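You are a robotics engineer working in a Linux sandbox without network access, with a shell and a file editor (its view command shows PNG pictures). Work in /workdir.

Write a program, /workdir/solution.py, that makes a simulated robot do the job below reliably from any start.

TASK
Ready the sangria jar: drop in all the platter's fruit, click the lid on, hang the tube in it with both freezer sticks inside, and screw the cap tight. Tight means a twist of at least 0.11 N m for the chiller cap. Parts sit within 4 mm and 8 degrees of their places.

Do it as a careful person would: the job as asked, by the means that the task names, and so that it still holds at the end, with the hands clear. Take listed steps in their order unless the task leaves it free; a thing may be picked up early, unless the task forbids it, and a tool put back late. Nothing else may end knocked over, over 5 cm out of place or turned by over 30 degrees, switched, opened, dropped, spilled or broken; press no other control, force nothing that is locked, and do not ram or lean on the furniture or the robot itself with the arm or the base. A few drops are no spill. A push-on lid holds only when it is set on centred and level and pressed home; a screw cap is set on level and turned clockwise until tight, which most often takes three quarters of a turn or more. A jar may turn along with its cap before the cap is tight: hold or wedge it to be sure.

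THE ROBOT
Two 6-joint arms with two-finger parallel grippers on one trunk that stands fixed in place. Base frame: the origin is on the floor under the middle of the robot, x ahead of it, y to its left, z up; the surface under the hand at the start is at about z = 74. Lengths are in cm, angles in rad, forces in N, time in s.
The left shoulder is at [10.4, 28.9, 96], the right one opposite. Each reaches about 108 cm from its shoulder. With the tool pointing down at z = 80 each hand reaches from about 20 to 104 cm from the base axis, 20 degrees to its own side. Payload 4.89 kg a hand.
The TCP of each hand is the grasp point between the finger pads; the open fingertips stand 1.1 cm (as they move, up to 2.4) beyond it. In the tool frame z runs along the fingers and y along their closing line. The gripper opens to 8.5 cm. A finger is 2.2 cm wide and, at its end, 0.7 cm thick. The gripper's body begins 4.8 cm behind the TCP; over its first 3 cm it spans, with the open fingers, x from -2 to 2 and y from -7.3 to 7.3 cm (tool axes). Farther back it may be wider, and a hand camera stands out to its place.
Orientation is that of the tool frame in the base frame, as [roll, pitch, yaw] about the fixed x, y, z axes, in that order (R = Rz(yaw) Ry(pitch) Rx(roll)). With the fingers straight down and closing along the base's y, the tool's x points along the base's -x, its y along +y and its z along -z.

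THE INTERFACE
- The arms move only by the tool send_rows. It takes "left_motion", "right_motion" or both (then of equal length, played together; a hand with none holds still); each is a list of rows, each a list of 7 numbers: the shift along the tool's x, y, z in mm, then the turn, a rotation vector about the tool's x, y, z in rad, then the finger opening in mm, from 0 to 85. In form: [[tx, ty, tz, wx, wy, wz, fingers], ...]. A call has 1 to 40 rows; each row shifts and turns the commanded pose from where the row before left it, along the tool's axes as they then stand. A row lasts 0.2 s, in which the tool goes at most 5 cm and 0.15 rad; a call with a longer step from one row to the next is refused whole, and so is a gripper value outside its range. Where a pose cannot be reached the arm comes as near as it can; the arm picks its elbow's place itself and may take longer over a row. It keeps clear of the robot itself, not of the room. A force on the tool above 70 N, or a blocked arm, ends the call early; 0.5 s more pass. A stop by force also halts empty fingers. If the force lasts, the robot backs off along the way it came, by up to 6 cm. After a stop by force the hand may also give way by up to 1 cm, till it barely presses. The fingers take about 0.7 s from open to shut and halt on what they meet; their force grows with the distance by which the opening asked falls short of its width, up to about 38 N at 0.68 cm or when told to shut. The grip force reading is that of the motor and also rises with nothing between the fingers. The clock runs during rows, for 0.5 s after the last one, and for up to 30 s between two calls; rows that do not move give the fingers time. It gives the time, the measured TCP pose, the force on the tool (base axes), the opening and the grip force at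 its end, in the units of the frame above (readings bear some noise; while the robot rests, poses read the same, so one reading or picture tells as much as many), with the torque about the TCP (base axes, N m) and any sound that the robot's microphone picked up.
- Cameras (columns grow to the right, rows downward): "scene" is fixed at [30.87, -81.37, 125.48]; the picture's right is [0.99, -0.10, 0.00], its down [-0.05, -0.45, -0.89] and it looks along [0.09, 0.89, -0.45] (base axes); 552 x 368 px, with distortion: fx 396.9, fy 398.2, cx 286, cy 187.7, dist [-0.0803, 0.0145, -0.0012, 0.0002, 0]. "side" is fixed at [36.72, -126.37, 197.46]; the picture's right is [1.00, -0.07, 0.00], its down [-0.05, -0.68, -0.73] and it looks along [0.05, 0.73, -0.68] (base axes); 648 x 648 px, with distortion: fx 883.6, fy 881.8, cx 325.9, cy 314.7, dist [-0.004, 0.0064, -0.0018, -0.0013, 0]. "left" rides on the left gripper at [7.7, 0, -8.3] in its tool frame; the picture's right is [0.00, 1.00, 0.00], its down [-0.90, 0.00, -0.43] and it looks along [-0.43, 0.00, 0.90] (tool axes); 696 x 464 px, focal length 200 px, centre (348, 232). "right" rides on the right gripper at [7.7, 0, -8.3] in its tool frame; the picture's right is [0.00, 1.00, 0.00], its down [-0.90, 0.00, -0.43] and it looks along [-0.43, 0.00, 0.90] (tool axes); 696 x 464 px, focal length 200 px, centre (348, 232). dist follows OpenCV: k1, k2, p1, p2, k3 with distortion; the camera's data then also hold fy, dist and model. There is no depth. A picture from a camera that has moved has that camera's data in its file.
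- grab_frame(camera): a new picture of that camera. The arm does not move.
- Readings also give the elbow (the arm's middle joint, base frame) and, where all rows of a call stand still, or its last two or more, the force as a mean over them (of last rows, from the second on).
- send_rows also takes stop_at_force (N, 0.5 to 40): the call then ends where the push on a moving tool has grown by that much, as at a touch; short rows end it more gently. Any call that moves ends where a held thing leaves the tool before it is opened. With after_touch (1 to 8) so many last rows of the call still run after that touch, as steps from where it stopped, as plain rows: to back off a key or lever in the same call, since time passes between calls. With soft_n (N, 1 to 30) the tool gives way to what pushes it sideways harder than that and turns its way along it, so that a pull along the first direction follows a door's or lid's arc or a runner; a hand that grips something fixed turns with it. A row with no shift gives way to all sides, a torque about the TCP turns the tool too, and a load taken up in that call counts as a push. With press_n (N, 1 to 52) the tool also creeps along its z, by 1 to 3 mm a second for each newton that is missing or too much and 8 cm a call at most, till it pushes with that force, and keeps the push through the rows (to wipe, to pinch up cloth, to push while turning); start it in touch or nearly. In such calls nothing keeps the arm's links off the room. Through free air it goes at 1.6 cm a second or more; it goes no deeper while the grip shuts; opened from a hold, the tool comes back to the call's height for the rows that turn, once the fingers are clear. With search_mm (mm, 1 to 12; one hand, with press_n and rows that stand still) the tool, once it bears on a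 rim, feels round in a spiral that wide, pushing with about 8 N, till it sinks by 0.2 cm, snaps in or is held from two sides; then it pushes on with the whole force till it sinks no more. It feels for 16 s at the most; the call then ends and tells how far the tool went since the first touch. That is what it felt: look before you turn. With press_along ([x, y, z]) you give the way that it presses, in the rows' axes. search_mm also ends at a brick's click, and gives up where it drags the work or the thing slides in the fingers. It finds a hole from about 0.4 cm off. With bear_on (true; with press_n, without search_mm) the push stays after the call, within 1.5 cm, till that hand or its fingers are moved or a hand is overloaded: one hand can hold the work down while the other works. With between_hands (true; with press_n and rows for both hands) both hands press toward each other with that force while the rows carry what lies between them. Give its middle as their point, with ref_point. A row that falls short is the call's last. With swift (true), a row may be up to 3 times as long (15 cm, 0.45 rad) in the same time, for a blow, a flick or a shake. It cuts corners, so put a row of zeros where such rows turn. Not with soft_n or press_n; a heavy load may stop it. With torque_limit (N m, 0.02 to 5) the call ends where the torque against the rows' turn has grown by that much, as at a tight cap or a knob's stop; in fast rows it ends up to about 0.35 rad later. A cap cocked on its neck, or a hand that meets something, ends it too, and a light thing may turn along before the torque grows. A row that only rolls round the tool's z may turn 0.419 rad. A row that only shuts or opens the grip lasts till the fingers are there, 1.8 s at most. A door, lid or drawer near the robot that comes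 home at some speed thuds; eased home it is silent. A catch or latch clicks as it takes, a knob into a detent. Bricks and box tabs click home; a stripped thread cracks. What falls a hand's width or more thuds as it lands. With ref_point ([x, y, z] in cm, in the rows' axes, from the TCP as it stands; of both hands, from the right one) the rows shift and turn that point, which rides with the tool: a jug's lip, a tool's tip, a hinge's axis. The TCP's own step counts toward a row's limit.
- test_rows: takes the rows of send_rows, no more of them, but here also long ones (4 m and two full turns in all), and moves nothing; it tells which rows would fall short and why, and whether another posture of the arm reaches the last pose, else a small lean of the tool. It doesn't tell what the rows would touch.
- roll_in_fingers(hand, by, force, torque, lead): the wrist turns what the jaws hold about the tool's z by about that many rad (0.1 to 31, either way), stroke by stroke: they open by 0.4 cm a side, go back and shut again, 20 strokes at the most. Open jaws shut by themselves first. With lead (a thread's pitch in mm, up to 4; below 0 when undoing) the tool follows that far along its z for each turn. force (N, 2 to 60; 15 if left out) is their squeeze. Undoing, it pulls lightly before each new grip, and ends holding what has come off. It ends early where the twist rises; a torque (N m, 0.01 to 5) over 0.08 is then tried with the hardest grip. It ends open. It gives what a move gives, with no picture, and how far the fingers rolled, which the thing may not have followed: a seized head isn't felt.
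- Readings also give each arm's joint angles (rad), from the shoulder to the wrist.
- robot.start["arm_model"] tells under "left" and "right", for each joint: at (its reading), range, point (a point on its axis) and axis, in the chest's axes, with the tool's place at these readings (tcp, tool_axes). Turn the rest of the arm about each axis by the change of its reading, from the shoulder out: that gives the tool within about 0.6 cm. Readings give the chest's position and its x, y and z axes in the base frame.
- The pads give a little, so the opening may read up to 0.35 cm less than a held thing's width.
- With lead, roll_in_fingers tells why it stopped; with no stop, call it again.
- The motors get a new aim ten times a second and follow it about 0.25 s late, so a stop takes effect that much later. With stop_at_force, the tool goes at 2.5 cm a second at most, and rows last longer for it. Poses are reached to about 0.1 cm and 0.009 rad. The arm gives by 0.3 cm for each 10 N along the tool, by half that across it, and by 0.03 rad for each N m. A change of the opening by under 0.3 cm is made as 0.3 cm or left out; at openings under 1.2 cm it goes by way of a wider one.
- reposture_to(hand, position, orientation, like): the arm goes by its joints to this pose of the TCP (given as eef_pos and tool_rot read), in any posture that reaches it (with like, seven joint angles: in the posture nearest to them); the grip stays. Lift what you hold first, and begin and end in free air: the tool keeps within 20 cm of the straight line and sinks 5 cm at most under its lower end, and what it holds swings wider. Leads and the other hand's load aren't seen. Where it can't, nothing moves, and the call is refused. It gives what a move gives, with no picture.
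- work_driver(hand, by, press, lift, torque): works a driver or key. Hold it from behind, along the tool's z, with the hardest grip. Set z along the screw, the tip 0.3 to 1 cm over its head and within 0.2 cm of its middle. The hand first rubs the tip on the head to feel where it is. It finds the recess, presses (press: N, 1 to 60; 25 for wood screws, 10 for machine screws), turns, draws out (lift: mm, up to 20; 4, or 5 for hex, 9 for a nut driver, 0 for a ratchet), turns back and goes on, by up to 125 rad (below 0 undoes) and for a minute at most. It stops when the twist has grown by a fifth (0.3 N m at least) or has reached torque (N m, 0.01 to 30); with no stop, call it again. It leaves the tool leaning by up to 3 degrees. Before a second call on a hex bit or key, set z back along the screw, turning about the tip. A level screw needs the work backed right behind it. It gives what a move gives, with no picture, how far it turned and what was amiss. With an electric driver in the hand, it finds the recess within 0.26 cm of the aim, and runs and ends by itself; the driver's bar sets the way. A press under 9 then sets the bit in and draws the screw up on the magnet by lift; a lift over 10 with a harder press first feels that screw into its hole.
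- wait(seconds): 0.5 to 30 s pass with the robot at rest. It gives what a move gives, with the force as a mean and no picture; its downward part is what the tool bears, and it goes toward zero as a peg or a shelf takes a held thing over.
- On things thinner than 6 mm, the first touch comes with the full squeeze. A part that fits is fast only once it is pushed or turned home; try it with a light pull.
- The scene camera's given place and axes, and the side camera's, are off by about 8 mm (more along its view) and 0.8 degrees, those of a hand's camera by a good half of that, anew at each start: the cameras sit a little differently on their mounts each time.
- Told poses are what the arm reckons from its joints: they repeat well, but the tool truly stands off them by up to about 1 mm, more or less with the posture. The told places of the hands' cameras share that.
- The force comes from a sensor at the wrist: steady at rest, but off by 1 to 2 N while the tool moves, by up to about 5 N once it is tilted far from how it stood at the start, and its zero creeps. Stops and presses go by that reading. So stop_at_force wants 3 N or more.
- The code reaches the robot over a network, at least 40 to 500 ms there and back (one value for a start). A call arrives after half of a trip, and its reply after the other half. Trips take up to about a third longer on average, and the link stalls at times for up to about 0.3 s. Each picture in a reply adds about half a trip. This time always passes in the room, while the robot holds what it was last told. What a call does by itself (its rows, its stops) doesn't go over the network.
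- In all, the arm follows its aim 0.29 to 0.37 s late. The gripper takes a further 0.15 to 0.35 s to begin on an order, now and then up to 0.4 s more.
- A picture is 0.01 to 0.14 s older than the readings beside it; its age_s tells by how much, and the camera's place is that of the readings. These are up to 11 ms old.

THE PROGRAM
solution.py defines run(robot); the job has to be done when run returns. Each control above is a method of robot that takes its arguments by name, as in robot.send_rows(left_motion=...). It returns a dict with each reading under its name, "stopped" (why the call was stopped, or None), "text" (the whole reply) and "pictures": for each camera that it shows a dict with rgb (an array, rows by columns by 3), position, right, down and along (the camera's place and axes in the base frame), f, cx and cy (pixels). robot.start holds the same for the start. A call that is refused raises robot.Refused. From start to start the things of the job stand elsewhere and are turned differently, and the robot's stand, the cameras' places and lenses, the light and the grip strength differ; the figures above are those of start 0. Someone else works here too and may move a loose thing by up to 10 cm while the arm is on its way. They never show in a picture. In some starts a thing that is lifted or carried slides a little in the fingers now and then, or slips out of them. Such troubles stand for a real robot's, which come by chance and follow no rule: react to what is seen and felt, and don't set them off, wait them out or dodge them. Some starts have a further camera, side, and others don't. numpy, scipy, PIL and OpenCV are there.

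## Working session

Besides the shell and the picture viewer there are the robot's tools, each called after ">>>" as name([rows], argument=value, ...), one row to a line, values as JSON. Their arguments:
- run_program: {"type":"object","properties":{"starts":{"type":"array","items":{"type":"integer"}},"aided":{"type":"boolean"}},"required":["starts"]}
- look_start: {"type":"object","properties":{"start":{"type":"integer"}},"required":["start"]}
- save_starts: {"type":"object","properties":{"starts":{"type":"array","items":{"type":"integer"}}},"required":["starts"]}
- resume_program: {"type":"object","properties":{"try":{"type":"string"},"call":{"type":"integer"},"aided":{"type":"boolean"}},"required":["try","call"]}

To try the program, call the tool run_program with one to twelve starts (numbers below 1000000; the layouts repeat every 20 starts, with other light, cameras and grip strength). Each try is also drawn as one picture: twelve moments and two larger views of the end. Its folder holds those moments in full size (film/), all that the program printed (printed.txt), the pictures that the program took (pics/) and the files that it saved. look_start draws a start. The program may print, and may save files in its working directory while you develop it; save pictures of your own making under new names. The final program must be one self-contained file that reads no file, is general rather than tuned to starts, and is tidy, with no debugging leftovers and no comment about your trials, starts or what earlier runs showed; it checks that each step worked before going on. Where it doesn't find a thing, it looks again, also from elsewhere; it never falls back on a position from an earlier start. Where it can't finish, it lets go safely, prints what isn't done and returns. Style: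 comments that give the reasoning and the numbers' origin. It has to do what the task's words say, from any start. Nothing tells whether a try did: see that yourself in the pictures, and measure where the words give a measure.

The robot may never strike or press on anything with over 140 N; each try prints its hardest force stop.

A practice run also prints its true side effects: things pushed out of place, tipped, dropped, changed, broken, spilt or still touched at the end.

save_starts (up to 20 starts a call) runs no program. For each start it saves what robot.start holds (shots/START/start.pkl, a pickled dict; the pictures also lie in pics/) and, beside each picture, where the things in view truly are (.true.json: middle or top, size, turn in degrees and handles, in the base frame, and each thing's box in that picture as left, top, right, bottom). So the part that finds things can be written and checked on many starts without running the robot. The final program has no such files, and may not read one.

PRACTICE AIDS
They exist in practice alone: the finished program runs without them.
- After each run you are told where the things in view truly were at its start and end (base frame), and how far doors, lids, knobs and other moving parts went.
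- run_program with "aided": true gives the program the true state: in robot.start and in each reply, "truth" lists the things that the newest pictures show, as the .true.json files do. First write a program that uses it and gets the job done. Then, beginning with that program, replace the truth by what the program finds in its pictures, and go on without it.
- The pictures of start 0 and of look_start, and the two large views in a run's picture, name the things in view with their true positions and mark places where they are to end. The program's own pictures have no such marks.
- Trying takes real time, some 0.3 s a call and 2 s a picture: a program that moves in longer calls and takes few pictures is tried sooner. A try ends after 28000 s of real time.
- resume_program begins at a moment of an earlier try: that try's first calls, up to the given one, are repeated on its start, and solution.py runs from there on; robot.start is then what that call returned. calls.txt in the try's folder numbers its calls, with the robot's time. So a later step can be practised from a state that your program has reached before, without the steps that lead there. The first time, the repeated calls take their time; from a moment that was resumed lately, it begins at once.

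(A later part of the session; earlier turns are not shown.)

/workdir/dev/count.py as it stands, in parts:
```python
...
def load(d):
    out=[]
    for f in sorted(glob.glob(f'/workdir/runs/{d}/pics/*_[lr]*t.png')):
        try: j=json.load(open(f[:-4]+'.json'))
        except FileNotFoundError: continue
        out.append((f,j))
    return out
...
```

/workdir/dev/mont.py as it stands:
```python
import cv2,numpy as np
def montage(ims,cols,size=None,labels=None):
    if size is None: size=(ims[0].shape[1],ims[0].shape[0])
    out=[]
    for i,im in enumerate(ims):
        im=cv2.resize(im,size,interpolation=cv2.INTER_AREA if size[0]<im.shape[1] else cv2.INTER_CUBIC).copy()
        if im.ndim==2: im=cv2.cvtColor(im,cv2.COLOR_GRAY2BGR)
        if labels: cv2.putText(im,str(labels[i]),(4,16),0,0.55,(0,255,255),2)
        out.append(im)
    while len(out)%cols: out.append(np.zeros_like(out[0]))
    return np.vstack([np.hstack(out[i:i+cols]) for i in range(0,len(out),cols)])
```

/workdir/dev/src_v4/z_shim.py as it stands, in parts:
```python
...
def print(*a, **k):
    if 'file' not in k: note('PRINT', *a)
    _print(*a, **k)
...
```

```bash
cd /workdir; sed -n 1055,1314p solution.py
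```

```text
            arm.settle()  # the motor's force also shows while the fingers move
            if arm.squeeze > 1.5:
                return True
        return False

    def carry_height(self):
        return max(TRAVEL, TABLE + 23.5 + self.arm.held.kind.grip)

    def aim(self, z):
        """Bring the held part upright over the middle of the jar, its foot at height z."""
        arm = self.arm
        view = self.inspect_jar(self.carry_height())
        # It may have slid along the pads or swung between them.
        x, y, along = arm.rotation.T
        still = np.zeros(3)
        load, share = fit(view, arm.load(), [[*0.3 * x, *still], [*0.3 * y, *still],
                                             [*0.3 * along, *still], [*still, *0.03 * y]],
                          reaches=(8, 5, 3, 2, 2))
        if share < 0.4:
            raise Trouble(f"the {load.kind.name} sits badly in the fingers")
        arm.hold(load)
        pitch = arm.pitch + load.lean(arm.yaw)
        tcp = at_height(self.jar.foot, z) - attitude(arm.yaw, pitch) @ arm.held.foot
        arm.move(at_height(tcp, arm.position[2]), pitch=pitch)
        arm.move(tcp, pitch=pitch, within=0.03)

    def insert(self, start, end, allowed):
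        """Lower the held part into the jar, its foot from start toward end (over the table).

        It is in if it gets below allowed; else it has met a rim, and is aimed anew.
        """
        arm = self.arm
        kind = arm.held.kind
        for _ in range(4):
            self.aim(TABLE + start)
            if kind is LID or self.jar_below():  # the lid hides the jar
                touched = arm.lower(arm.position + UP * (end - start), step=0.4)
                height = arm.load().foot[2] - TABLE
                if height < allowed and (touched or kind is STICK):
                    return
            arm.rise(self.carry_height())
        raise Trouble(f"the {kind.name} does not go in")

    # The steps

    def drop_in(self, piece):
        self.take(piece)
        arm, number = self.arm, self.wanted[FRUIT]
        for _ in range(3):
            self.inspect_jar()
            # Each piece falls a little off the middle, so no tower grows up to the tube's end.
            yaw = arm.yaw - arm.sign * 0.8 * (number % 4)
            spot = self.jar.foot + 1.2 * (-1) ** (number + number // 4) * heading(yaw)
            arm.move(at_height(spot, TABLE + JAR.height + 5.5), yaw)
            # The fingertips dip 2 cm into the mouth, so nothing can bounce off the rim.
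            if not arm.lower(at_height(spot, TABLE + JAR.height + 0.4)) and self.jar_below():
                if arm.squeeze < 0.5:
                    arm.held = None
                    raise Trouble("the fruit slipped out of the fingers")
                arm.release(8)
                self.wanted[FRUIT] = max(number - 1, 0)
                return
        raise Trouble("the jar's mouth was missed")

    def fill(self):
        while self.of_kind(FRUIT):
            self.drop_in(min(self.of_kind(FRUIT), key=lambda p: apart(p.foot, self.jar.foot)))
        left = self.fruit_on_platter()
        if left:
            self.wanted[FRUIT] = max(self.wanted[FRUIT], len(left))
            raise Trouble("fruit is left on the platter")
        if self.wanted[FRUIT]:
            # A lost piece that no search of the table turns up has likely fallen into the jar.
            if self.searches < 3:
                raise Trouble("a piece of fruit is unaccounted for")
            print("a piece of fruit that slipped is nowhere on the table; going on")
            self.wanted[FRUIT] = 0

    def put_lid(self):
        """Press the lid home, and try it with a light pull."""
        arm = self.arm
        on_mouth = arm.load().foot[2] > TABLE + JAR.height / 2
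        for force in (35, 45, 52):  # such fits take up to 30 N
            if not on_mouth:
                self.insert(LID.seat + 2.2, LID.seat - 0.5, LID.seat + 0.8)
            arm.send([np.zeros(6)] * 8, press_n=force)
            # The arm gives by 0.4 mm for each newton: take that back, and 2 mm more as the pull.
            arm.send([[0, 0, -0.1 * arm.push, 0, 0, 0]] * 4)
            arm.send([[0, 0, -2 - 0.4 * arm.push, 0, 0, 0]])
            arm.settle()
            on_mouth, low = arm.push < -2.5, arm.load().foot[2] < TABLE + LID.seat + 0.3
            arm.send([[0, 0, 2, 0, 0, 0]])
            if on_mouth and low:
                return
        if on_mouth:
            arm.release(12)  # to lift it would lift the jar
        raise Trouble("the lid did not click home")

    def install(self, kind):
        """Fetch each part of a kind, put it in its place and see that it is there."""
        while self.wanted[kind]:
            if not self.of_kind(kind):
                # It may have slipped right into place. A lid or cap that did is set on anew.
                part = self.on_jar(kind)
                if not part:
                    raise Trouble(f"the {kind.name} is not to be seen")
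                if kind in (TUBE, STICK):
                    self.wanted[kind] -= 1
                    continue
                self.loose.append(part)
            self.pick(min(self.of_kind(kind), key=lambda part: apart(part.foot, self.arm.base)))
            if kind is LID:
                self.put_lid()
            elif kind is TUBE:  # its foot starts 0.8 over the lid's neck
                self.insert(21.2, TUBE.seat - 0.6, TUBE.seat + 0.4)
            elif kind is STICK:  # half of it goes into the tube, whose top is at 21.8
                self.insert(22.6, 19.2, 19.6)
            else:
                self.insert(22.6, CAP.seat - 0.3, CAP.seat + 1.4)
            self.arm.release(12)
            if not self.on_jar(kind):
                raise Trouble(f"the {kind.name} is not in its place")
            self.wanted[kind] -= 1

    def grip_cap(self, yaw):
        arm = self.arm
        arm.grip(10 * CAP.width + 15)
        arm.move(at_height(self.jar.foot, arm.position[2]), yaw, within=0.05)
        arm.grip(0)
        if abs(arm.width - CAP.width) > 0.45:
            raise Trouble("the fingers missed the cap")

    def stroke(self, way):
        """Turn the cap by up to 4 rad, clockwise if way is 1; gives how far it went.

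        Pressing on it makes the hand follow the thread, and keeps the jar from turning along.
        """
        arm = self.arm
        self.grip_cap(arm.plane(self.jar.foot) + 2.0 * way)
        before = arm.yaw
        stopped = arm.send([[0, 0, 0, 0, 0, 0.1 * way]] * 40, press_n=10,
                           torque_limit=TIGHT if way > 0 else 5 * TIGHT)
        return before - arm.yaw, bool(stopped)

    def run_cap_down(self):
        turned = 0.0
        for _ in range(9):
            angle, stopped = self.stroke(1)
            turned += angle
            if stopped and turned > np.pi:
                return
            if stopped:  # within half a turn, it is cocked rather than tight: turn it back
                self.stroke(-1)
                turned = 0.0
        raise Trouble("the cap does not run down its thread")

    def hold_lid(self):
        """Rest the other hand's fingertips on the lid's flange; tells whether they got there.

        The lid is only pushed on, and by itself turns along at little over the twist needed.
        Leaning by 1 rad, the fingers clear the cap by 6 mm and the wrist clears the leaflet.
        """
        helper, pitch = self.other(self.arm), 1.0
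        flange = self.seat(LID).foot + UP * LID.rings[-1][1]
        for yaw in self.arm.sign * np.array([1.4, 1.6, 1.2, 1.8, 2.0]):  # from its own side
            # The fingertips' lower corner touches just inside the jar's rim, so nothing tips.
            rotation = attitude(yaw, pitch)
            tcp = flange - 4.45 * heading(yaw) - rotation @ [1.1, 0.0, 2.4]
            outside = tcp + UP - 6 * rotation[:, 2]
            if helper.reaches([(place, yaw, pitch) for place in (outside, tcp + UP, tcp)]):
                self.way_out = outside
                helper.grip(0)
                helper.move(outside, yaw, pitch, within=0.05)
                if not helper.lower(tcp + UP) and helper.lower(tcp - 0.7 * UP, step=0.3):
                    # By the arm's give, 3 mm more make 8 N: their friction holds some 0.3 N m.
                    helper.send(helper.rows(helper.position - 0.3 * UP, yaw, pitch, step=0.1))
                    return True
                self.leave_lid()
        return False

    def leave_lid(self):
        helper = self.other(self.arm)
        if self.way_out is not None:
            helper.move(helper.position + 0.8 * UP)  # more than the arm gives under the push
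            helper.move(self.way_out)
            self.way_out = None
            helper.opening = 85.0
            self.park(helper)

    def screw_cap(self):
        # The left hand turns if it reaches: holding the lid would bring its wrist near the wall.
        left, right = (apart(self.jar.foot, arm.base) for arm in (self.left, self.right))
        self.use(self.left if left < max(right, 82) else self.right)
        arm = self.arm
        arm.opening = 10 * CAP.width + 15
        self.inspect_jar()
        arm.move(at_height(self.jar.foot, TRAVEL), arm.plane(self.jar.foot) + 2.0)
        if not self.jar_below() or arm.lower(self.seat(CAP).foot + UP * (CAP.grip + 0.6)):
            raise Trouble("the fingers missed the cap")
        self.run_cap_down()
        # With the fingers before and behind the cap, its side is free for the other hand.
        self.grip_cap(0.2 - np.pi / 2 * arm.sign)
        press = {} if self.hold_lid() else {"press_n": 15}  # that at least holds the jar
        # A stop by torque springs back, so the twist is built up in small steps and read at rest.
        arm.settle()
        slack = arm.twist
        for _ in range(30):
            arm.send([[0, 0, 0, 0, 0, 0.015]] + [np.zeros(6)] * 3, **press)
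            if arm.twist - slack > 2 * TIGHT:
                break
        arm.settle()
        twist = arm.twist - slack
        self.let_go()
        # Up to 0.03 N m of the reading may be noise.
        if twist < TIGHT + 0.03 or not locate(self.inspect_jar(), self.seat(CAP), 0.5):
            raise Trouble("the cap is not tight")

    # When a step fails

    def let_go(self):
        """Put back what is held, open the fingers and lift the hand clear."""
        arm = self.arm
        if arm.held:
            place, yaw, pitch = self.source
            arm.travel(at_height(place, self.carry_height()), yaw, pitch)
            arm.lower(place - UP)
        arm.release()
        self.leave_lid()
        arm.rise()

    def persist(self, step, *arguments):
        """Try a step until it works, looking again after each failure; tells whether it did."""
        self.searches, self.tried = 0, []
        for attempt in range(8):
            try:
                if attempt:
                    self.let_go()
                    if self.platter is not None:
                        self.take_stock()
                step(*arguments)
                return True
            except (Trouble, self.left.robot.Refused) as trouble:
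                print("trying again:", trouble)
        return False


def run(robot):
    job = Job(robot)
    steps = [("finding the things", job.survey), ("the fruit", job.fill),
             ("the lid", job.install, LID), ("the tube", job.install, TUBE),
             ("the freezer sticks", job.install, STICK), ("setting the cap on", job.install, CAP),
             ("tightening the cap", job.screw_cap)]
    while steps and job.persist(*steps[0][1:]):
        steps.pop(0)
    try:
        job.let_go()
        job.park(job.arm)
    except (Trouble, robot.Refused) as trouble:
        print("the hand could not be parked:", trouble)
    print("not done: " + ", ".join(step[0] for step in steps) if steps else "the jar is ready")
```

```bash
cd /workdir; tail -55 runs/041_start21003/calls.txt | cut -c1-220
```

```text
387 685.6 s wait
388 685.9 s grab_frame
389 688.3 s send_rows
390 689.6 s wait
391 689.8 s grab_frame
392 692.8 s send_rows
393 693.9 s send_rows
394 694.9 s send_rows
395 696.0 s send_rows
396 697.0 s send_rows
397 699.0 s send_rows
398 707.9 s send_rows
399 709.8 s send_rows
400 716.8 s send_rows
401 717.8 s send_rows
402 718.9 s send_rows
403 721.0 s send_rows
404 729.8 s send_rows
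405 731.7 s send_rows
406 738.8 s send_rows
407 739.9 s send_rows
408 740.9 s send_rows
409 743.3 s send_rows
410 752.1 s send_rows
411 754.4 s send_rows
412 761.5 s send_rows
413 762.6 s send_rows
414 763.7 s send_rows
415 765.7 s send_rows
416 768.2 s send_rows
417 769.8 s send_rows
418 774.2 s send_rows
419 776.4 s send_rows
420 776.7 s test_rows
421 778.8 s send_rows
422 782.5 s send_rows
423 783.5 s send_rows
424 784.6 s send_rows
425 788.0 s send_rows
426 789.8 s send_rows
427 791.3 s send_rows
428 792.5 s wait
429 794.2 s send_rows
430 795.5 s wait
431 797.2 s send_rows
432 798.2 s send_rows
433 799.5 s send_rows
434 801.2 s send_rows
435 804.9 s send_rows
436 806.1 s send_rows
437 810.2 s send_rows
438 811.5 s wait
439 811.7 s grab_frame
440 813.4 s send_rows
441 816.5 s send_rows
```

```bash
cd /workdir/dev; cat count.py; ls ../runs/041_start31003/pics | grep png | tail -25 | tr '\n' ' '; echo; ls ../runs/041_start21003/pics | grep png | tail -25 | tr '\n' ' '; echo; cat ../runs/041_start23014/printed.txt; cat ../runs/041_start28006/printed.txt; cat mkres.py
```

```text
import json,glob,cv2,numpy as np,sys,re
from mont import montage
def load(d):
    out=[]
    for f in sorted(glob.glob(f'/workdir/runs/{d}/pics/*_[lr]*t.png')):
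        try: j=json.load(open(f[:-4]+'.json'))
        except FileNotFoundError: continue
        out.append((f,j))
    return out
def px(j,p):
    v=np.array(p)-j['position']; z=v@j['along']; return j['cx']+j['f']*(v@j['right'])/z, j['cy']+j['f']*(v@j['down'])/z
def crop(f,j,p,h):
    u,v=px(j,p); return cv2.getRectSubPix(cv2.imread(f),(2*h,2*h),(u,v))
ims=[];lab=[]
for d in sys.argv[1:]:
    s=int(d.split('start')[1]); T={}
    for f in glob.glob(f'/workdir/shots/{s%20}/pics/*.true.json'):
        x=json.load(open(f)); x=x['things'] if isinstance(x,dict) else x
        for t in x: T[t['name']]=t
    jar=T['sangria jar']['centre']; L=load(d)
    over=[(f,j) for f,j in L if np.hypot(j['position'][0]-jar[0],j['position'][1]-jar[1])<2.0]
    def green(f,j):
        c=crop(f,j,[jar[0],jar[1],92],40).astype(int); return np.mean((c[...,1]>c[...,2]+8)&(c[...,1]>c[...,0]))
    k=next(i for i,(f,j) in enumerate(over) if green(f,j)>0.5)
    f,j=over[k-1]; im=crop(f,j,[jar[0],jar[1],76],48)
    ims.append(np.clip(im*(120/np.median(im)),0,255).astype('u1')); lab.append(str(s))
cv2.imwrite('m_count.png',montage(ims,4,(384,384),lab))
330_right.png 335_right.png 341_right.png 347_right.png 351_right.png 356_right.png 359_right.png 364_right.png 371_right.png 377_right.png 380_right.png 385_right.png 388_right.png 394_right.png 399_right.png 405_right.png 408_right.png 414_right.png 417_right.png 422_right.png 428_right.png 434_right.png 439_left.png 442_left.png 489_left.png 
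328_right.png 333_right.png 339_right.png 345_right.png 349_right.png 354_right.png 357_right.png 362_right.png 367_right.png 373_right.png 376_right.png 381_right.png 385_right.png 390_right.png 396_right.png 402_right.png 405_right.png 411_right.png 414_right.png 419_right.png 423_right.png 429_right.png 434_left.png 437_left.png 488_left.png 
trying again: the cap is not where it was
the jar is ready
trying again: the cap is not tight
the jar is ready
"""mkres.py TRY : writes x_res.py that resumes at the start of screw_cap"""
import sys,re,pickle,numpy as np
d=sys.argv[1]; s=int(d.split('start')[1])
L=open(f'/workdir/runs/{d}/log.txt').read().splitlines()
C=[l for l in L if ' calibrated [' in l][-2:]
M={}
for h,l in zip(('right','left'),C):
    a=re.findall(r'\[([^]]*)\]',l); M[h]=np.r_[np.array(a[0].split(),float),np.radians(np.array(a[1].split(),float))].tolist()
i=next(k for k,l in enumerate(L) if 'persist.screw_cap.move' in l)
j=max(k for k in range(i) if '> #' in L[k]); call=int(re.search(r'#(\d+)',L[j])[1]); side={'r':'right','l':'left'}[L[j].split()[4]]
jar=eval(re.search(r'\[[^]]*\]',L[i])[0])[:2]
st=pickle.load(open(f'/workdir/shots/{s%20}/start.pkl','rb'))
am={h:{'point':np.array(st['arm_model'][h]['point']).tolist()} for h in M}
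open('x_res.py','w').write(f'''
def _run(robot):
    robot.start = dict(robot.start); robot.start['arm_model'] = {am}; robot.start['chest position'] = {list(st['chest position'])}
    job = Job(robot); M = {M}
    for h in M: getattr(job, h).mount[:] = M[h]
    job.arm = job.{side}; job.jar = Thing(JAR, np.array([{jar[0]}, {jar[1]}, 74.])); job.wanted = {{k: 0 for k in job.wanted}}
    job.platter = np.array([50, 30, 74.])
    def yaws():
        T = robot.grab_frame(camera='scene').get('truth', [])
        print({{t['name'].split()[-1]: t['yaw'] for t in T if t['name'].split()[-1] in ('jar', 'lid', 'tube', 'cap')}})
    old_hold, old_go = job.hold_lid, job.let_go
    def hold(): yaws(); return old_hold()
    def go(): old_go(); yaws()
    job.hold_lid, job.let_go = hold, go
    yaws()
    print(job.persist(job.screw_cap)); old_go(); job.park(job.arm)
''')
print(d,'call',call,side,jar)
```

```bash
cd /workdir/dev; python count.py 041_start23014 041_start31003 041_start21003 041_start28006
cat > bore.py <<'E'
import sys,cv2,json,numpy as np,glob
from mont import montage
ims=[];lab=[]
for d,ns in (('041_start31003',[371,377,380,385,388,394,399,405,408,414,417,422]),('041_start21003',[367,373,376,381,385,390,396,402,405,411,414,419])):
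    for n in ns:
        im=cv2.imread(f'../runs/{d}/pics/{n}_right.png'); ims.append(im); lab.append(f'{d[9:]} {n}')
cv2.imwrite('m_bore.png',montage(ims,6,(348,232),lab))
E
python bore.py
```

```text
(no output)
```

View /workdir/dev/m_count.png

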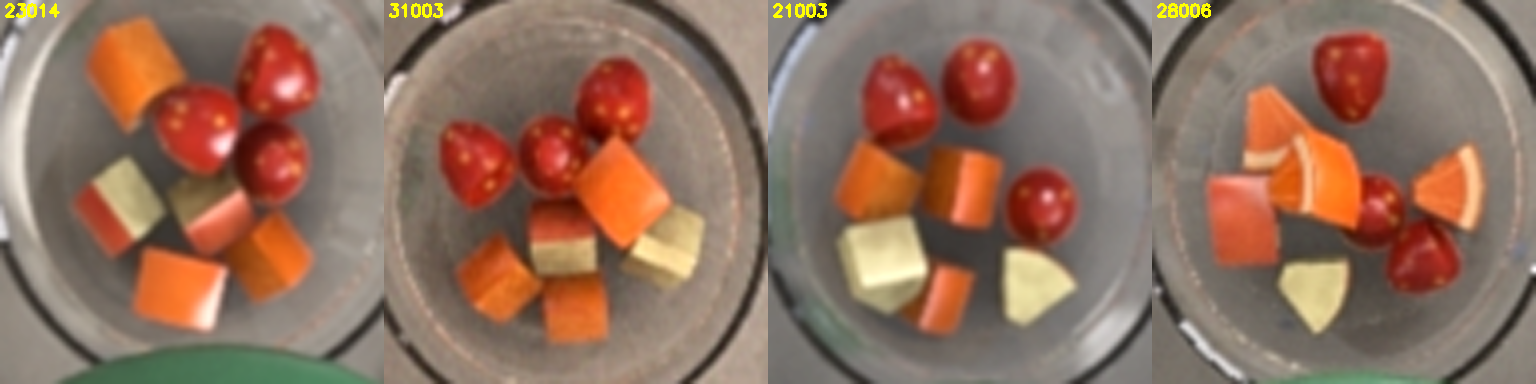

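View /workdir/dev/m_bore.png

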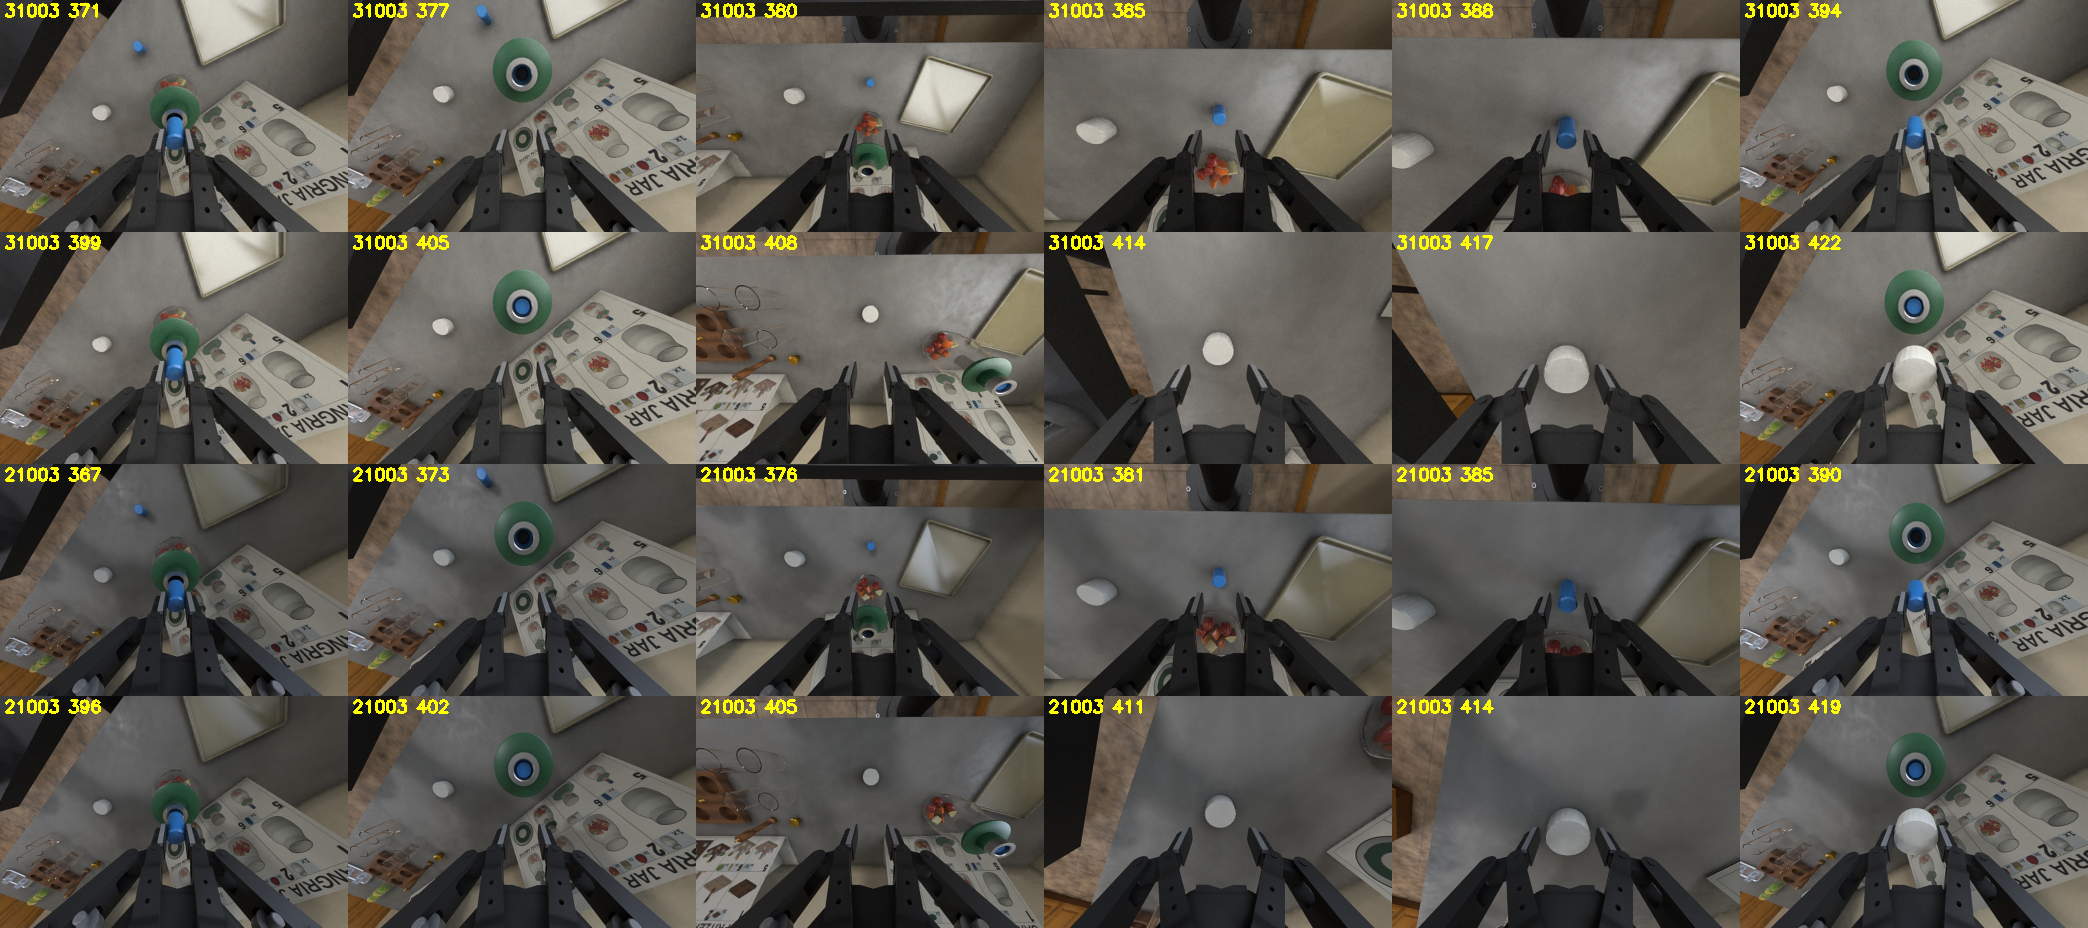

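```bash
cd /workdir/dev; python - <<'E'
import json,numpy as np
for d,ns in (('041_start31003',[417,422,428]),('041_start21003',[414,419,423])):
    for n in ns:
        j=json.load(open(f'../runs/{d}/pics/{n}_right.json')); r=j['right']; print(d,n,round(np.degrees(np.arctan2(r[1],r[0])),1),np.round(j['position'],1))
E
ls ../runs/041_start23014/pics | grep png | tail -28 | tr '\n' ' '; echo; tail -85 ../runs/041_start28006/calls.txt | awk '{printf "%s:%s:%s  ", $1,$2,$4}'
```

```text
041_start31003 417 0.8 [ 37.9 -19.1  85.7]
041_start31003 422 51.2 [ 49.3  -0.3 110.2]
041_start31003 428 51.2 [ 43.8   4.1 108.4]
041_start21003 414 35.4 [ 33.7 -20.4  85.6]
041_start21003 419 51.4 [ 49.4  -0.  110.2]
041_start21003 423 51.4 [ 43.8   4.3 108.1]
356_right.png 359_right.png 365_right.png 371_right.png 377_right.png 381_left.png 387_left.png 390_left.png 395_left.png 401_left.png 407_left.png 411_left.png 416_left.png 421_left.png 425_left.png 428_left.png 431_left.png 435_left.png 438_left.png 441_left.png 446_left.png 449_left.png 454_left.png 461_left.png 467_left.png 470_left.png 473_left.png 523_left.png 
439:878.9:send_rows  440:880.8:send_rows  441:882.6:send_rows  442:884.4:send_rows  443:885.8:wait  444:887.3:send_rows  445:888.5:send_rows  446:890.0:send_rows  447:891.9:send_rows  448:895.8:send_rows  449:897.3:send_rows  450:899.0:send_rows  451:903.5:send_rows  452:904.9:wait  453:905.3:grab_frame  454:907.2:send_rows  455:910.1:send_rows  456:911.4:wait  457:911.8:grab_frame  458:914.4:send_rows  459:915.7:wait  460:916.1:grab_frame  461:918.8:send_rows  462:920.3:wait  463:920.6:grab_frame  464:923.4:send_rows  465:924.8:wait  466:925.1:grab_frame  467:928.0:send_rows  468:929.5:wait  469:929.8:grab_frame  470:932.1:send_rows  471:933.5:wait  472:933.9:grab_frame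  473:936.6:send_rows  474:938.0:wait  475:938.3:grab_frame  476:941.5:send_rows  477:943.0:send_rows  478:944.2:send_rows  479:945.5:send_rows  480:946.8:send_rows  481:949.3:send_rows  482:950.6:send_rows  483:952.2:send_rows  484:959.5:send_rows  485:960.8:send_rows  486:963.1:send_rows  487:972.2:send_rows  488:974.3:send_rows  489:975.6:send_rows  490:976.9:send_rows  491:979.5:send_rows  492:988.7:send_rows  493:990.4:send_rows  494:993.4:send_rows  495:994.7:send_rows  496:996.0:send_rows  497:998.3:send_rows  498:998.7:test_rows  499:1000.8:send_rows  500:1004.6:send_rows  501:1005.9:send_rows  502:1007.1:send_rows  503:1010.5:send_rows  504:1012.6:send_rows  505:1014.2:send_rows  506:1015.6:wait  507:1017.5:send_rows  508:1019.4:send_rows  509:1021.2:send_rows  510:1023.2:send_rows  511:1025.1:send_rows  512:1026.4:wait  513:1028.1:send_rows  514:1029.4:send_rows  515:1030.8:send_rows  516:1032.8:send_rows  517:1036.6:send_rows  518:1038.1:send_rows  519:1042.3:send_rows  520:1043.6:wait  521:1044.0:grab_frame  522:1046.1:send_rows  523:1049.5:send_rows  
```

```bash
cd /workdir/dev; cat > r23.py <<'E'
import cv2
from mont import montage
ns=[401,407,411,416,421,425,428,431,435,438,441,446]
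cv2.imwrite('m_r23.png',montage([cv2.imread(f'../runs/041_start23014/pics/{n}_left.png') for n in ns],4,(464,309),[str(n) for n in ns]))
E
python r23.py; sed -n 395,445p ../runs/041_start28006/calls.txt | awk '{printf "%s:%s:%s  ", $1,$2,$4}'; cat src/z_shim.py; cat build.py
```

```text
395:756.7:wait  396:757.1:grab_frame  397:760.4:send_rows  398:761.7:send_rows  399:762.9:send_rows  400:764.1:send_rows  401:765.4:send_rows  402:767.7:send_rows  403:776.8:send_rows  404:778.8:send_rows  405:786.1:send_rows  406:787.4:send_rows  407:789.9:send_rows  408:799.0:send_rows  409:801.0:send_rows  410:808.2:send_rows  411:809.5:send_rows  412:811.9:send_rows  413:821.0:send_rows  414:823.1:send_rows  415:830.4:send_rows  416:831.6:send_rows  417:832.8:send_rows  418:835.2:send_rows  419:837.9:send_rows  420:839.5:send_rows  421:844.0:send_rows  422:845.2:send_rows  423:846.4:send_rows  424:849.0:send_rows  425:849.3:test_rows  426:851.6:send_rows  427:855.5:send_rows  428:858.9:send_rows  429:861.0:send_rows  430:862.7:send_rows  431:864.1:wait  432:866.0:send_rows  433:867.8:send_rows  434:869.6:send_rows  435:871.5:send_rows  436:873.3:send_rows  437:875.2:send_rows  438:877.0:send_rows  439:878.9:send_rows  440:880.8:send_rows  441:882.6:send_rows  442:884.4:send_rows  443:885.8:wait  444:887.3:send_rows  445:888.5:send_rows  

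import pickle, traceback, sys
np.set_printoptions(precision=2, suppress=True, linewidth=200)
_log = open('log.txt', 'w'); _t = [0]
def _f(x):
    if isinstance(x, (float, np.floating)): return '%.2f' % x
    if isinstance(x, tuple): return '(' + ' '.join(map(_f, x)) + ')'
    return str(x)
def note(*a): print('%.0f' % _t[0], *map(_f, a), file=_log, flush=True)
class Spy:
    def __init__(s, r): s.r = r; s.start = r.start; s.Refused = r.Refused; s.last = r.start; s.n = 0; s.calls = 0
    def __getattr__(s, name):
        def call(**k):
            r = getattr(s.r, name)(**k); s.calls += 1
            who = [f.name for f in traceback.extract_stack()[-6:-1] if f.name not in ('send', 'call', '<genexpr>')]
            if name == 'grab_frame':
                r2 = dict(r); r2['state'] = {a: b for a, b in s.last.items() if a.startswith(('left', 'right'))}
                pickle.dump(r2, open(f'snap_{s.n:03d}_{who[-2]}.pkl', 'wb')); note('  > pic', s.n, who[-2]); s.n += 1
            elif name == 'test_rows': note('  > test', r['text'])
            else:
                s.last = r; _t[0] = r['time']
                if name != 'wait':
                    h = 'left' if 'left_motion' in k or k.get('hand') == 'left' else 'right'
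                    note('  > #%d' % s.calls, '.'.join(who[-3:]), h[0], r[h + '_eef_pos'], np.round(r[h + '_tool_rot'], 3).tolist(), 'w', r[h + '_width'], r[h + '_finger_force'], 'F', r[h + '_wrist_force'], 'M', r[h + '_moment'][2], r.get('heard') or '', ('STOP ' + r['stopped']) if r['stopped'] else '')
            return r
        return call
_run = run
_print = print
def print(*a, **k):
    if 'file' not in k: note('PRINT', *a)
    _print(*a, **k)
def run(robot):
    try: _run(Spy(robot))
    except Exception: note('EXC', traceback.format_exc()); _print(traceback.format_exc()[-700:])
import sys,glob,re
mode=sys.argv[1] if len(sys.argv)>1 else 'dev'
s=''.join(open(f).read() for f in sorted(glob.glob('/workdir/dev/src/[a-y]_*.py')))
if mode=='final': s=''.join(l for l in s.splitlines(True) if not l.rstrip().endswith('#dev'))
else: s+=open('/workdir/dev/src/z_shim.py').read()
for extra in sys.argv[2:]: s+='\n'+open(extra).read()
open('/workdir/solution.py','w').write(s); compile(s,'s','exec')
open('/workdir/dev/sol.py','w').write(''.join(open(f).read() for f in sorted(glob.glob('/workdir/dev/src/[a-y]_*.py')))+'\ndef note(*a): pass\n')
print(mode,len(s.splitlines()),'lines')
```

View /workdir/dev/m_r23.png

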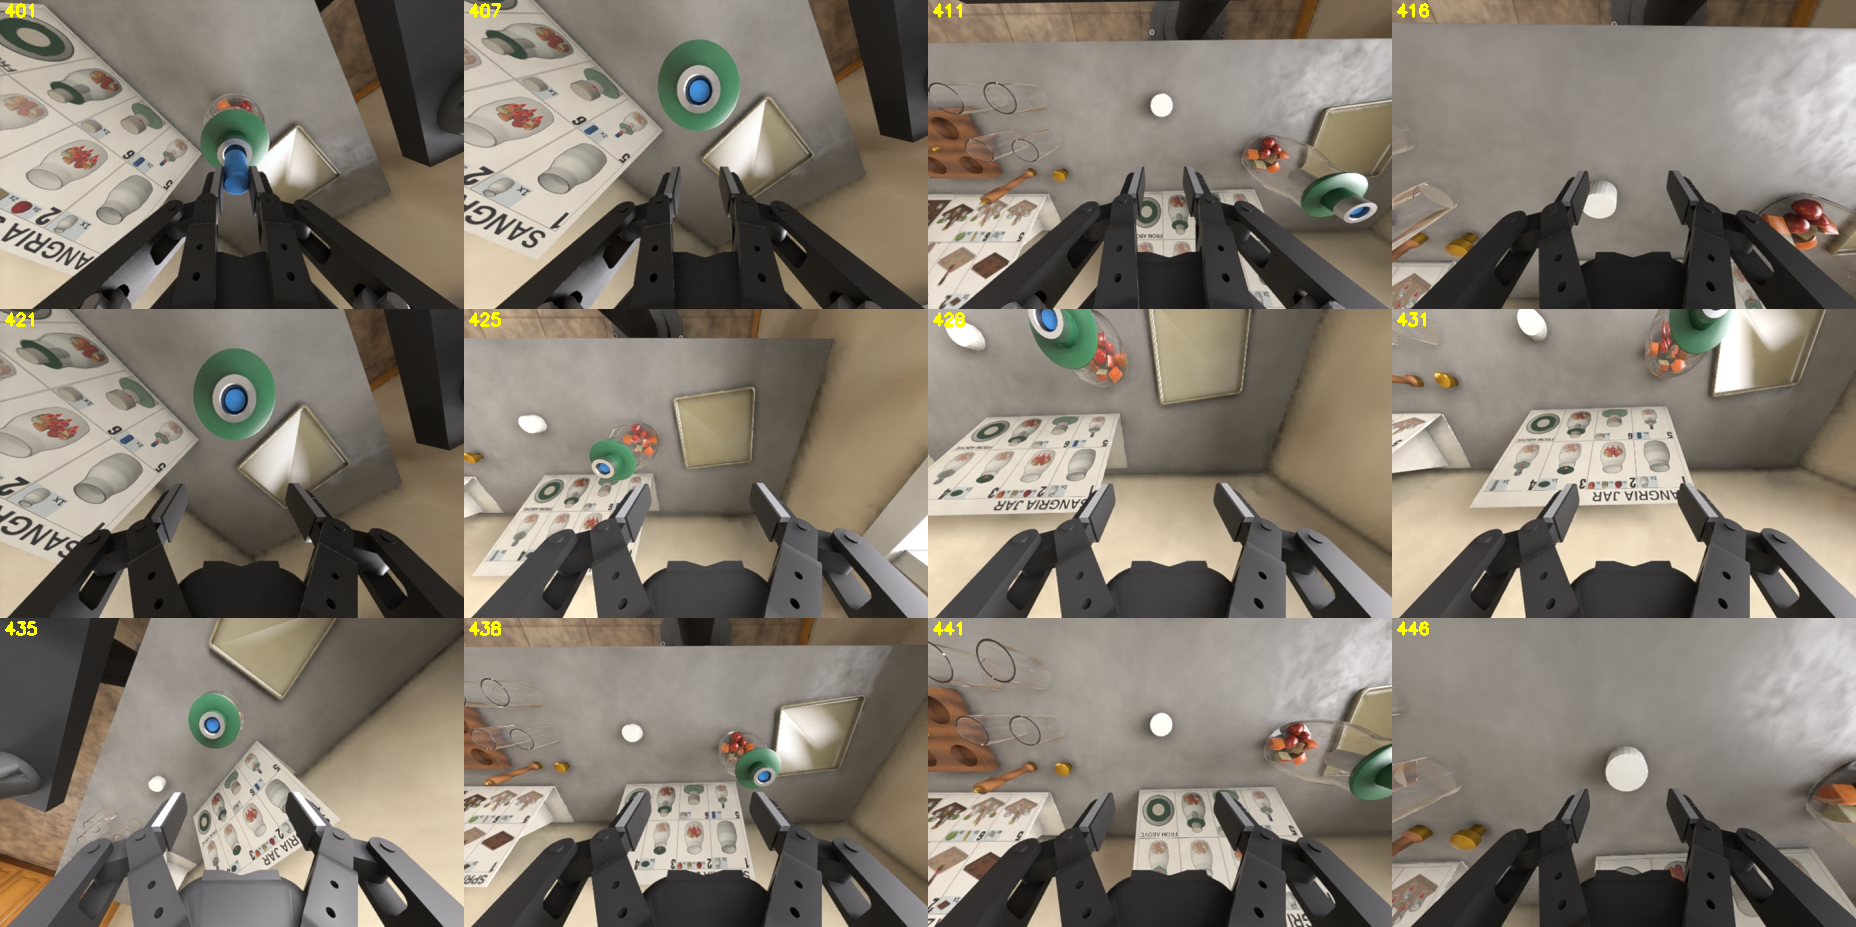

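```bash
cd /workdir; sed -n 531,660p solution.py; cat > solution.py <<'E'
import numpy as np
def run(robot):
    def show(tag, r):
        T = {t['name'].split()[-1]: t['yaw'] for t in r.get('truth', []) if t['name'].split()[-1] in ('jar', 'lid', 'cap')}
        print(tag, 'L yaw', r['left_tool_rot'][2], 'M', r['left_moment'], 'F', r['left_wrist_force'], 'grip', r['left_finger_force'], '| R F', r['right_wrist_force'], T)
    show('start', robot.start)
    show('pic', {**robot.start, **robot.grab_frame(camera='scene')})
    op = 0
    for i in range(11):
        show(i, robot.send_rows(left_motion=[[0, 0, 0, 0, 0, 0.015, op]] + [[0] * 6 + [op]] * 3))
    r = robot.wait(seconds=1)
    show('rest', r)
    show('pic', {**r, **robot.grab_frame(camera='scene')})
E
```

```text
class Arm:
    def __init__(self, robot, side):
        self.robot, self.side = robot, side
        self.sign = 1 if side == "left" else -1
        joints = np.array(robot.start["arm_model"][side]["point"])
        self.base = joints[0] + robot.start["chest position"]
        self.offset = apart(joints[0], joints[1])  # of the arm's plane from its first axis
        self.mount, self.tint = np.zeros(6), np.ones(3, np.float32)
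        self.opening, self.yaw = 85.0, 0.0
        self.held = None  # the thing in the fingers, in tool axes
        self.read(robot.start)

    def read(self, reply):
        self.reply = reply
        self.position = np.array(reply[self.side + "_eef_pos"], float)
        self.rotation = Rotation.from_euler("xyz", reply[self.side + "_tool_rot"]).as_matrix()
        self.width = reply[self.side + "_width"]
        self.squeeze = reply[self.side + "_finger_force"]
        self.push = reply[self.side + "_wrist_force"][2]  # upward, on the tool
        self.twist = reply[self.side + "_moment"][2]      # on the tool, against a clockwise turn
        yaw = np.arctan2(-self.rotation[0, 1], self.rotation[1, 1])
        plane = self.plane(self.position)
        self.yaw = plane + (yaw - plane + np.pi) % (2 * np.pi) - np.pi
        self.pitch = np.arctan2(self.rotation[:, 2] @ heading(self.yaw), -self.rotation[2, 2])

    def plane(self, point):
        """Heading of the arm's plane with the TCP over this point: the wrist's middle yaw."""
        x, y = point[:2] - self.base[:2]
        return np.arctan2(y, x) + self.sign * np.arcsin(self.offset / max(np.hypot(x, y), 20))

    def rows(self, target, yaw, pitch, step=4.0, swing=0.13):
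        count = int(np.ceil(max(np.linalg.norm(target - self.position) / step, 1,
                                np.hypot(yaw - self.yaw, pitch - self.pitch) / swing)))
        shift = (target - self.position) / count * 10
        rows, before = [], self.rotation
        for done in np.arange(1, count + 1) / count:
            after = attitude(self.yaw + done * (yaw - self.yaw),
                             self.pitch + done * (pitch - self.pitch))
            rows.append([*(before.T @ shift), *Rotation.from_matrix(before.T @ after).as_rotvec()])
            before = after
        return rows

    def motion(self, rows):
        return {self.side + "_motion": [[*map(float, row), float(self.opening)] for row in rows]}

    def reaches(self, path):
        """Whether the arm can go straight to each (TCP, yaw, pitch) in turn."""
        ghost, rows = copy(self), []
        for tcp, yaw, pitch in path:
            rows += ghost.rows(tcp, yaw, pitch, step=10.0, swing=0.4)
            ghost.position, ghost.yaw, ghost.pitch = tcp, yaw, pitch
            ghost.rotation = attitude(yaw, pitch)
        return "fall short" not in self.robot.test_rows(**self.motion(rows))["text"]

    def send(self, rows, **options):
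        """Play rows (without the opening); gives why they were stopped, or None."""
        for i in range(0, len(rows), 40):
            self.read(self.robot.send_rows(**self.motion(rows[i:i + 40]), **options))
            if self.reply["stopped"]:
                break
        if self.held and self.width < 1.0:
            self.held = None
            raise Trouble("it slipped out of the fingers")
        return self.reply["stopped"]

    def move(self, target, yaw=None, pitch=None, within=0.5):
        """Go straight to a pose through free air, correcting until it is reached."""
        yaw = self.yaw if yaw is None else yaw
        pitch = self.pitch if pitch is None else pitch
        for _ in range(3):
            stopped = self.send(self.rows(target, yaw, pitch))
            if stopped:
                raise Trouble(stopped)
            error = np.linalg.norm(target - self.position)
            if error < within:
                break
        if error > 0.5 or abs(yaw - self.yaw) + abs(pitch - self.pitch) > 0.05:
            raise Trouble(f"the {self.side} hand does not reach {target.round(1)}")

    def rise(self, z=TRAVEL):
        if self.position[2] < z - 0.5:
            self.move(at_height(self.position, z))

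    def travel(self, target, yaw=0.0, pitch=0.0):
        """Go up, then across."""
        self.rise(min(target[2], SURVEY))
        self.move(target, yaw, pitch)

    def lower(self, target, step=1.0):
        """Go slowly toward a point and stop at a touch; tells whether something was touched."""
        return bool(self.send(self.rows(target, self.yaw, self.pitch, step), stop_at_force=TOUCH))

    def grip(self, opening):
        self.opening = min(opening, 85.0)
        self.send([np.zeros(6)])

    def release(self, margin=15.0):
        self.held = None
        self.grip(max(self.opening, self.width * 10 + margin))

    def settle(self):
        self.read(self.robot.wait(seconds=0.5))

    def look(self):
        self.settle()  # or the picture would not match the readings
        picture = self.robot.grab_frame(camera=self.side)["pictures"][self.side]
        return View(picture, self.position, self.rotation, self.mount, self.tint)

    def hold(self, thing):
        self.held = Thing(thing.kind, self.rotation.T @ (thing.foot - self.position),
                          self.rotation.T @ thing.axis)

    def load(self):
        """The held thing in the base frame."""
        return Thing(self.held.kind, self.position + self.rotation @ self.held.foot,
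                     self.rotation @ self.held.axis)

    def body(self, tcp, yaw, pitch):
        """Points on the hand and the wrist's underside, if the tool stood like that."""
        rotation = attitude(yaw, pitch)
        # By the arm's model, the wrist's links are 24.2, 10 and 12.7 long and at right angles.
        first = tcp - 24.2 * rotation[:, 2]
        side = heading(self.plane(first) + np.pi / 2)
        second = first + 10.0 * unit(np.cross(side, rotation[:, 2]))
        corners = [tcp - 18 * rotation[:, 2], first, second, second + 12.7 * self.sign * side]
        wrist = np.linspace(corners[:-1], corners[1:], 4).reshape(-1, 1, 3)
        wrist = wrist + 4.5 * unit(np.r_[around(8), around(8) - UP, [-UP]])
        return np.r_[tcp + hand_points(self.opening / 10) @ rotation.T, wrist.reshape(-1, 3)]
```

>>> resume_program(try="041_start28006", call=431, aided=true)

```text
start 28006: the program ran to its end; ended at 888 s after 14 calls; force stops 0; side effects: sg lid is still touched; sg cap is still touched; picture: runs/042_start28006/film.png
truly, at the start (base frame, cm): sangria jar middle [50.3, -4.3, 83.0], turned -121.0 degrees; orange chunk middle [45.5, 31.2, 75.7], turned -148.0 degrees; orange chunk middle [49.7, 16.8, 75.7], turned 94.0 degrees; orange chunk middle [57.4, 21.7, 75.7], turned -137.0 degrees; apple chunk middle [44.6, 25.2, 75.7], turned 70.0 degrees; apple chunk middle [52.5, 29.9, 75.7], turned 53.0 degrees; small strawberry middle [43.0, 18.3, 75.9], turned -178.0 degrees; small strawberry middle [50.9, 23.2, 75.9], turned -107.0 degrees; small strawberry middle [59.1, 29.1, 75.9], turned 31.0 degrees; chiller tube middle [64.2, -0.1, 79.3], turned 123.0 degrees; freezer stick middle [65.1, -6.3, 76.4], turned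 124.0 degrees; freezer stick middle [36.8, 5.4, 76.4], turned -108.0 degrees; jar lid middle [61.2, -32.1, 75.6], turned 80.0 degrees; chiller cap middle [46.0, -21.7, 75.4], turned -119.0 degrees; leaflet middle [78.9, -9.0, 87.3], turned -90.0 degrees; fruit platter middle [51.0, 23.5, 74.7], turned -105.0 degrees
truly, at the end (base frame, cm): sangria jar middle [50.4, -4.4, 83.0], turned -123.0 degrees; orange chunk middle [49.5, -5.1, 77.4], turned -42.0 degrees; orange chunk middle [53.1, -1.4, 76.1], turned 140.0 degrees; orange chunk middle [46.9, -4.8, 76.0], turned -113.0 degrees; apple chunk middle [52.1, -7.8, 76.1], turned -67.0 degrees; apple chunk middle [48.4, -8.0, 76.1], turned -39.0 degrees; small strawberry middle [54.5, -3.9, 76.1], turned 22.0 degrees; small strawberry middle [51.7, -4.1, 76.2], turned -108.0 degrees; small strawberry middle [47.8, -1.5, 76.1], turned -168.0 degrees; chiller tube middle [50.4, -4.4, 90.5], turned 78.0 degrees; freezer stick middle [50.3, -4.4, 92.8], turned 51.0 degrees; freezer stick middle [50.3, -4.4, 88.0], turned -147.0 degrees; jar lid middle [50.4, -4.4, 92.8], turned 97.0 degrees; chiller cap middle [50.4, -4.4, 94.7], turned -164.0 degrees; leaflet middle [78.9, -9.0, 87.3], turned -90.0 degrees; fruit platter middle [51.0, 23.5, 74.7], turned -105.0 degrees
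start L yaw 1.773 M [0.07, 0.25, 0.01] F [1.8, -1.2, -0.4] grip 20.6 | R F [-1.9, -0.1, 8.1] {'jar': -122.0, 'lid': 99.0, 'cap': -158.0}
pic L yaw 1.773 M [0.07, 0.25, 0.01] F [1.8, -1.2, -0.4] grip 20.6 | R F [-1.9, -0.1, 8.1] {'jar': -122.0, 'lid': 99.0, 'cap': -158.0}
0 L yaw 1.756 M [0.09, 0.2, 0.07] F [2.4, -1.0, -0.4] grip 20.4 | R F [-1.8, 0.1, 8.6] {'jar': -122.0, 'lid': 99.0, 'cap': -159.0}
1 L yaw 1.747 M [0.14, 0.22, 0.07] F [2.5, -1.3, -0.4] grip 20.9 | R F [-2.1, 0.2, 8.7] {'jar': -122.0, 'lid': 99.0, 'cap': -159.0}
2 L yaw 1.733 M [0.12, 0.1, 0.1] F [1.6, -1.1, -1.1] grip 20.8 | R F [-1.8, -0.3, 8.3] {'jar': -122.0, 'lid': 99.0, 'cap': -160.0}
3 L yaw 1.719 M [0.11, 0.19, 0.11] F [1.9, -1.2, -1.1] grip 21.1 | R F [-1.9, -0.1, 8.3] {'jar': -122.0, 'lid': 99.0, 'cap': -160.0}
4 L yaw 1.705 M [0.13, 0.25, 0.15] F [2.1, -0.4, -0.4] grip 19.8 | R F [-1.7, -0.1, 8.5] {'jar': -122.0, 'lid': 99.0, 'cap': -161.0}
5 L yaw 1.691 M [0.16, 0.21, 0.18] F [2.2, -1.2, -0.6] grip 20.5 | R F [-1.6, 0.2, 8.5] {'jar': -122.0, 'lid': 99.0, 'cap': -161.0}
6 L yaw 1.674 M [0.1, 0.1, 0.2] F [2.0, -0.9, -0.5] grip 19.8 | R F [-1.7, 0.2, 8.2] {'jar': -122.0, 'lid': 99.0, 'cap': -162.0}
7 L yaw 1.661 M [0.12, 0.15, 0.25] F [1.9, -0.5, -0.6] grip 20.2 | R F [-2.1, 0.1, 8.4] {'jar': -122.0, 'lid': 99.0, 'cap': -162.0}
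8 L yaw 1.646 M [0.08, 0.21, 0.21] F [3.1, 2.5, -0.5] grip 19.4 | R F [-2.2, -0.4, 8.6] {'jar': -122.0, 'lid': 99.0, 'cap': -162.0}
9 L yaw 1.628 M [0.01, 0.28, 0.24] F [3.4, 2.5, -0.7] grip 19.4 | R F [-2.7, -0.9, 8.3] {'jar': -122.0, 'lid': 98.0, 'cap': -163.0}
10 L yaw 1.614 M [0.06, 0.18, 0.23] F [4.1, 3.3, -0.6] grip 19.6 | R F [-2.6, -1.3, 9.2] {'jar': -123.0, 'lid': 98.0, 'cap': -163.0}
rest L yaw 1.613 M [0.15, 0.12, 0.12] F [4.3, 3.6, -0.8] grip 19.4 | R F [-2.0, -1.7, 9.8] {'jar': -123.0, 'lid': 98.0, 'cap': -164.0}
pic L yaw 1.613 M [0.15, 0.12, 0.12] F [4.3, 3.6, -0.8] grip 19.4 | R F [-2.0, -1.7, 9.8] {'jar': -123.0, 'lid': 97.0, 'cap': -164.0}
```

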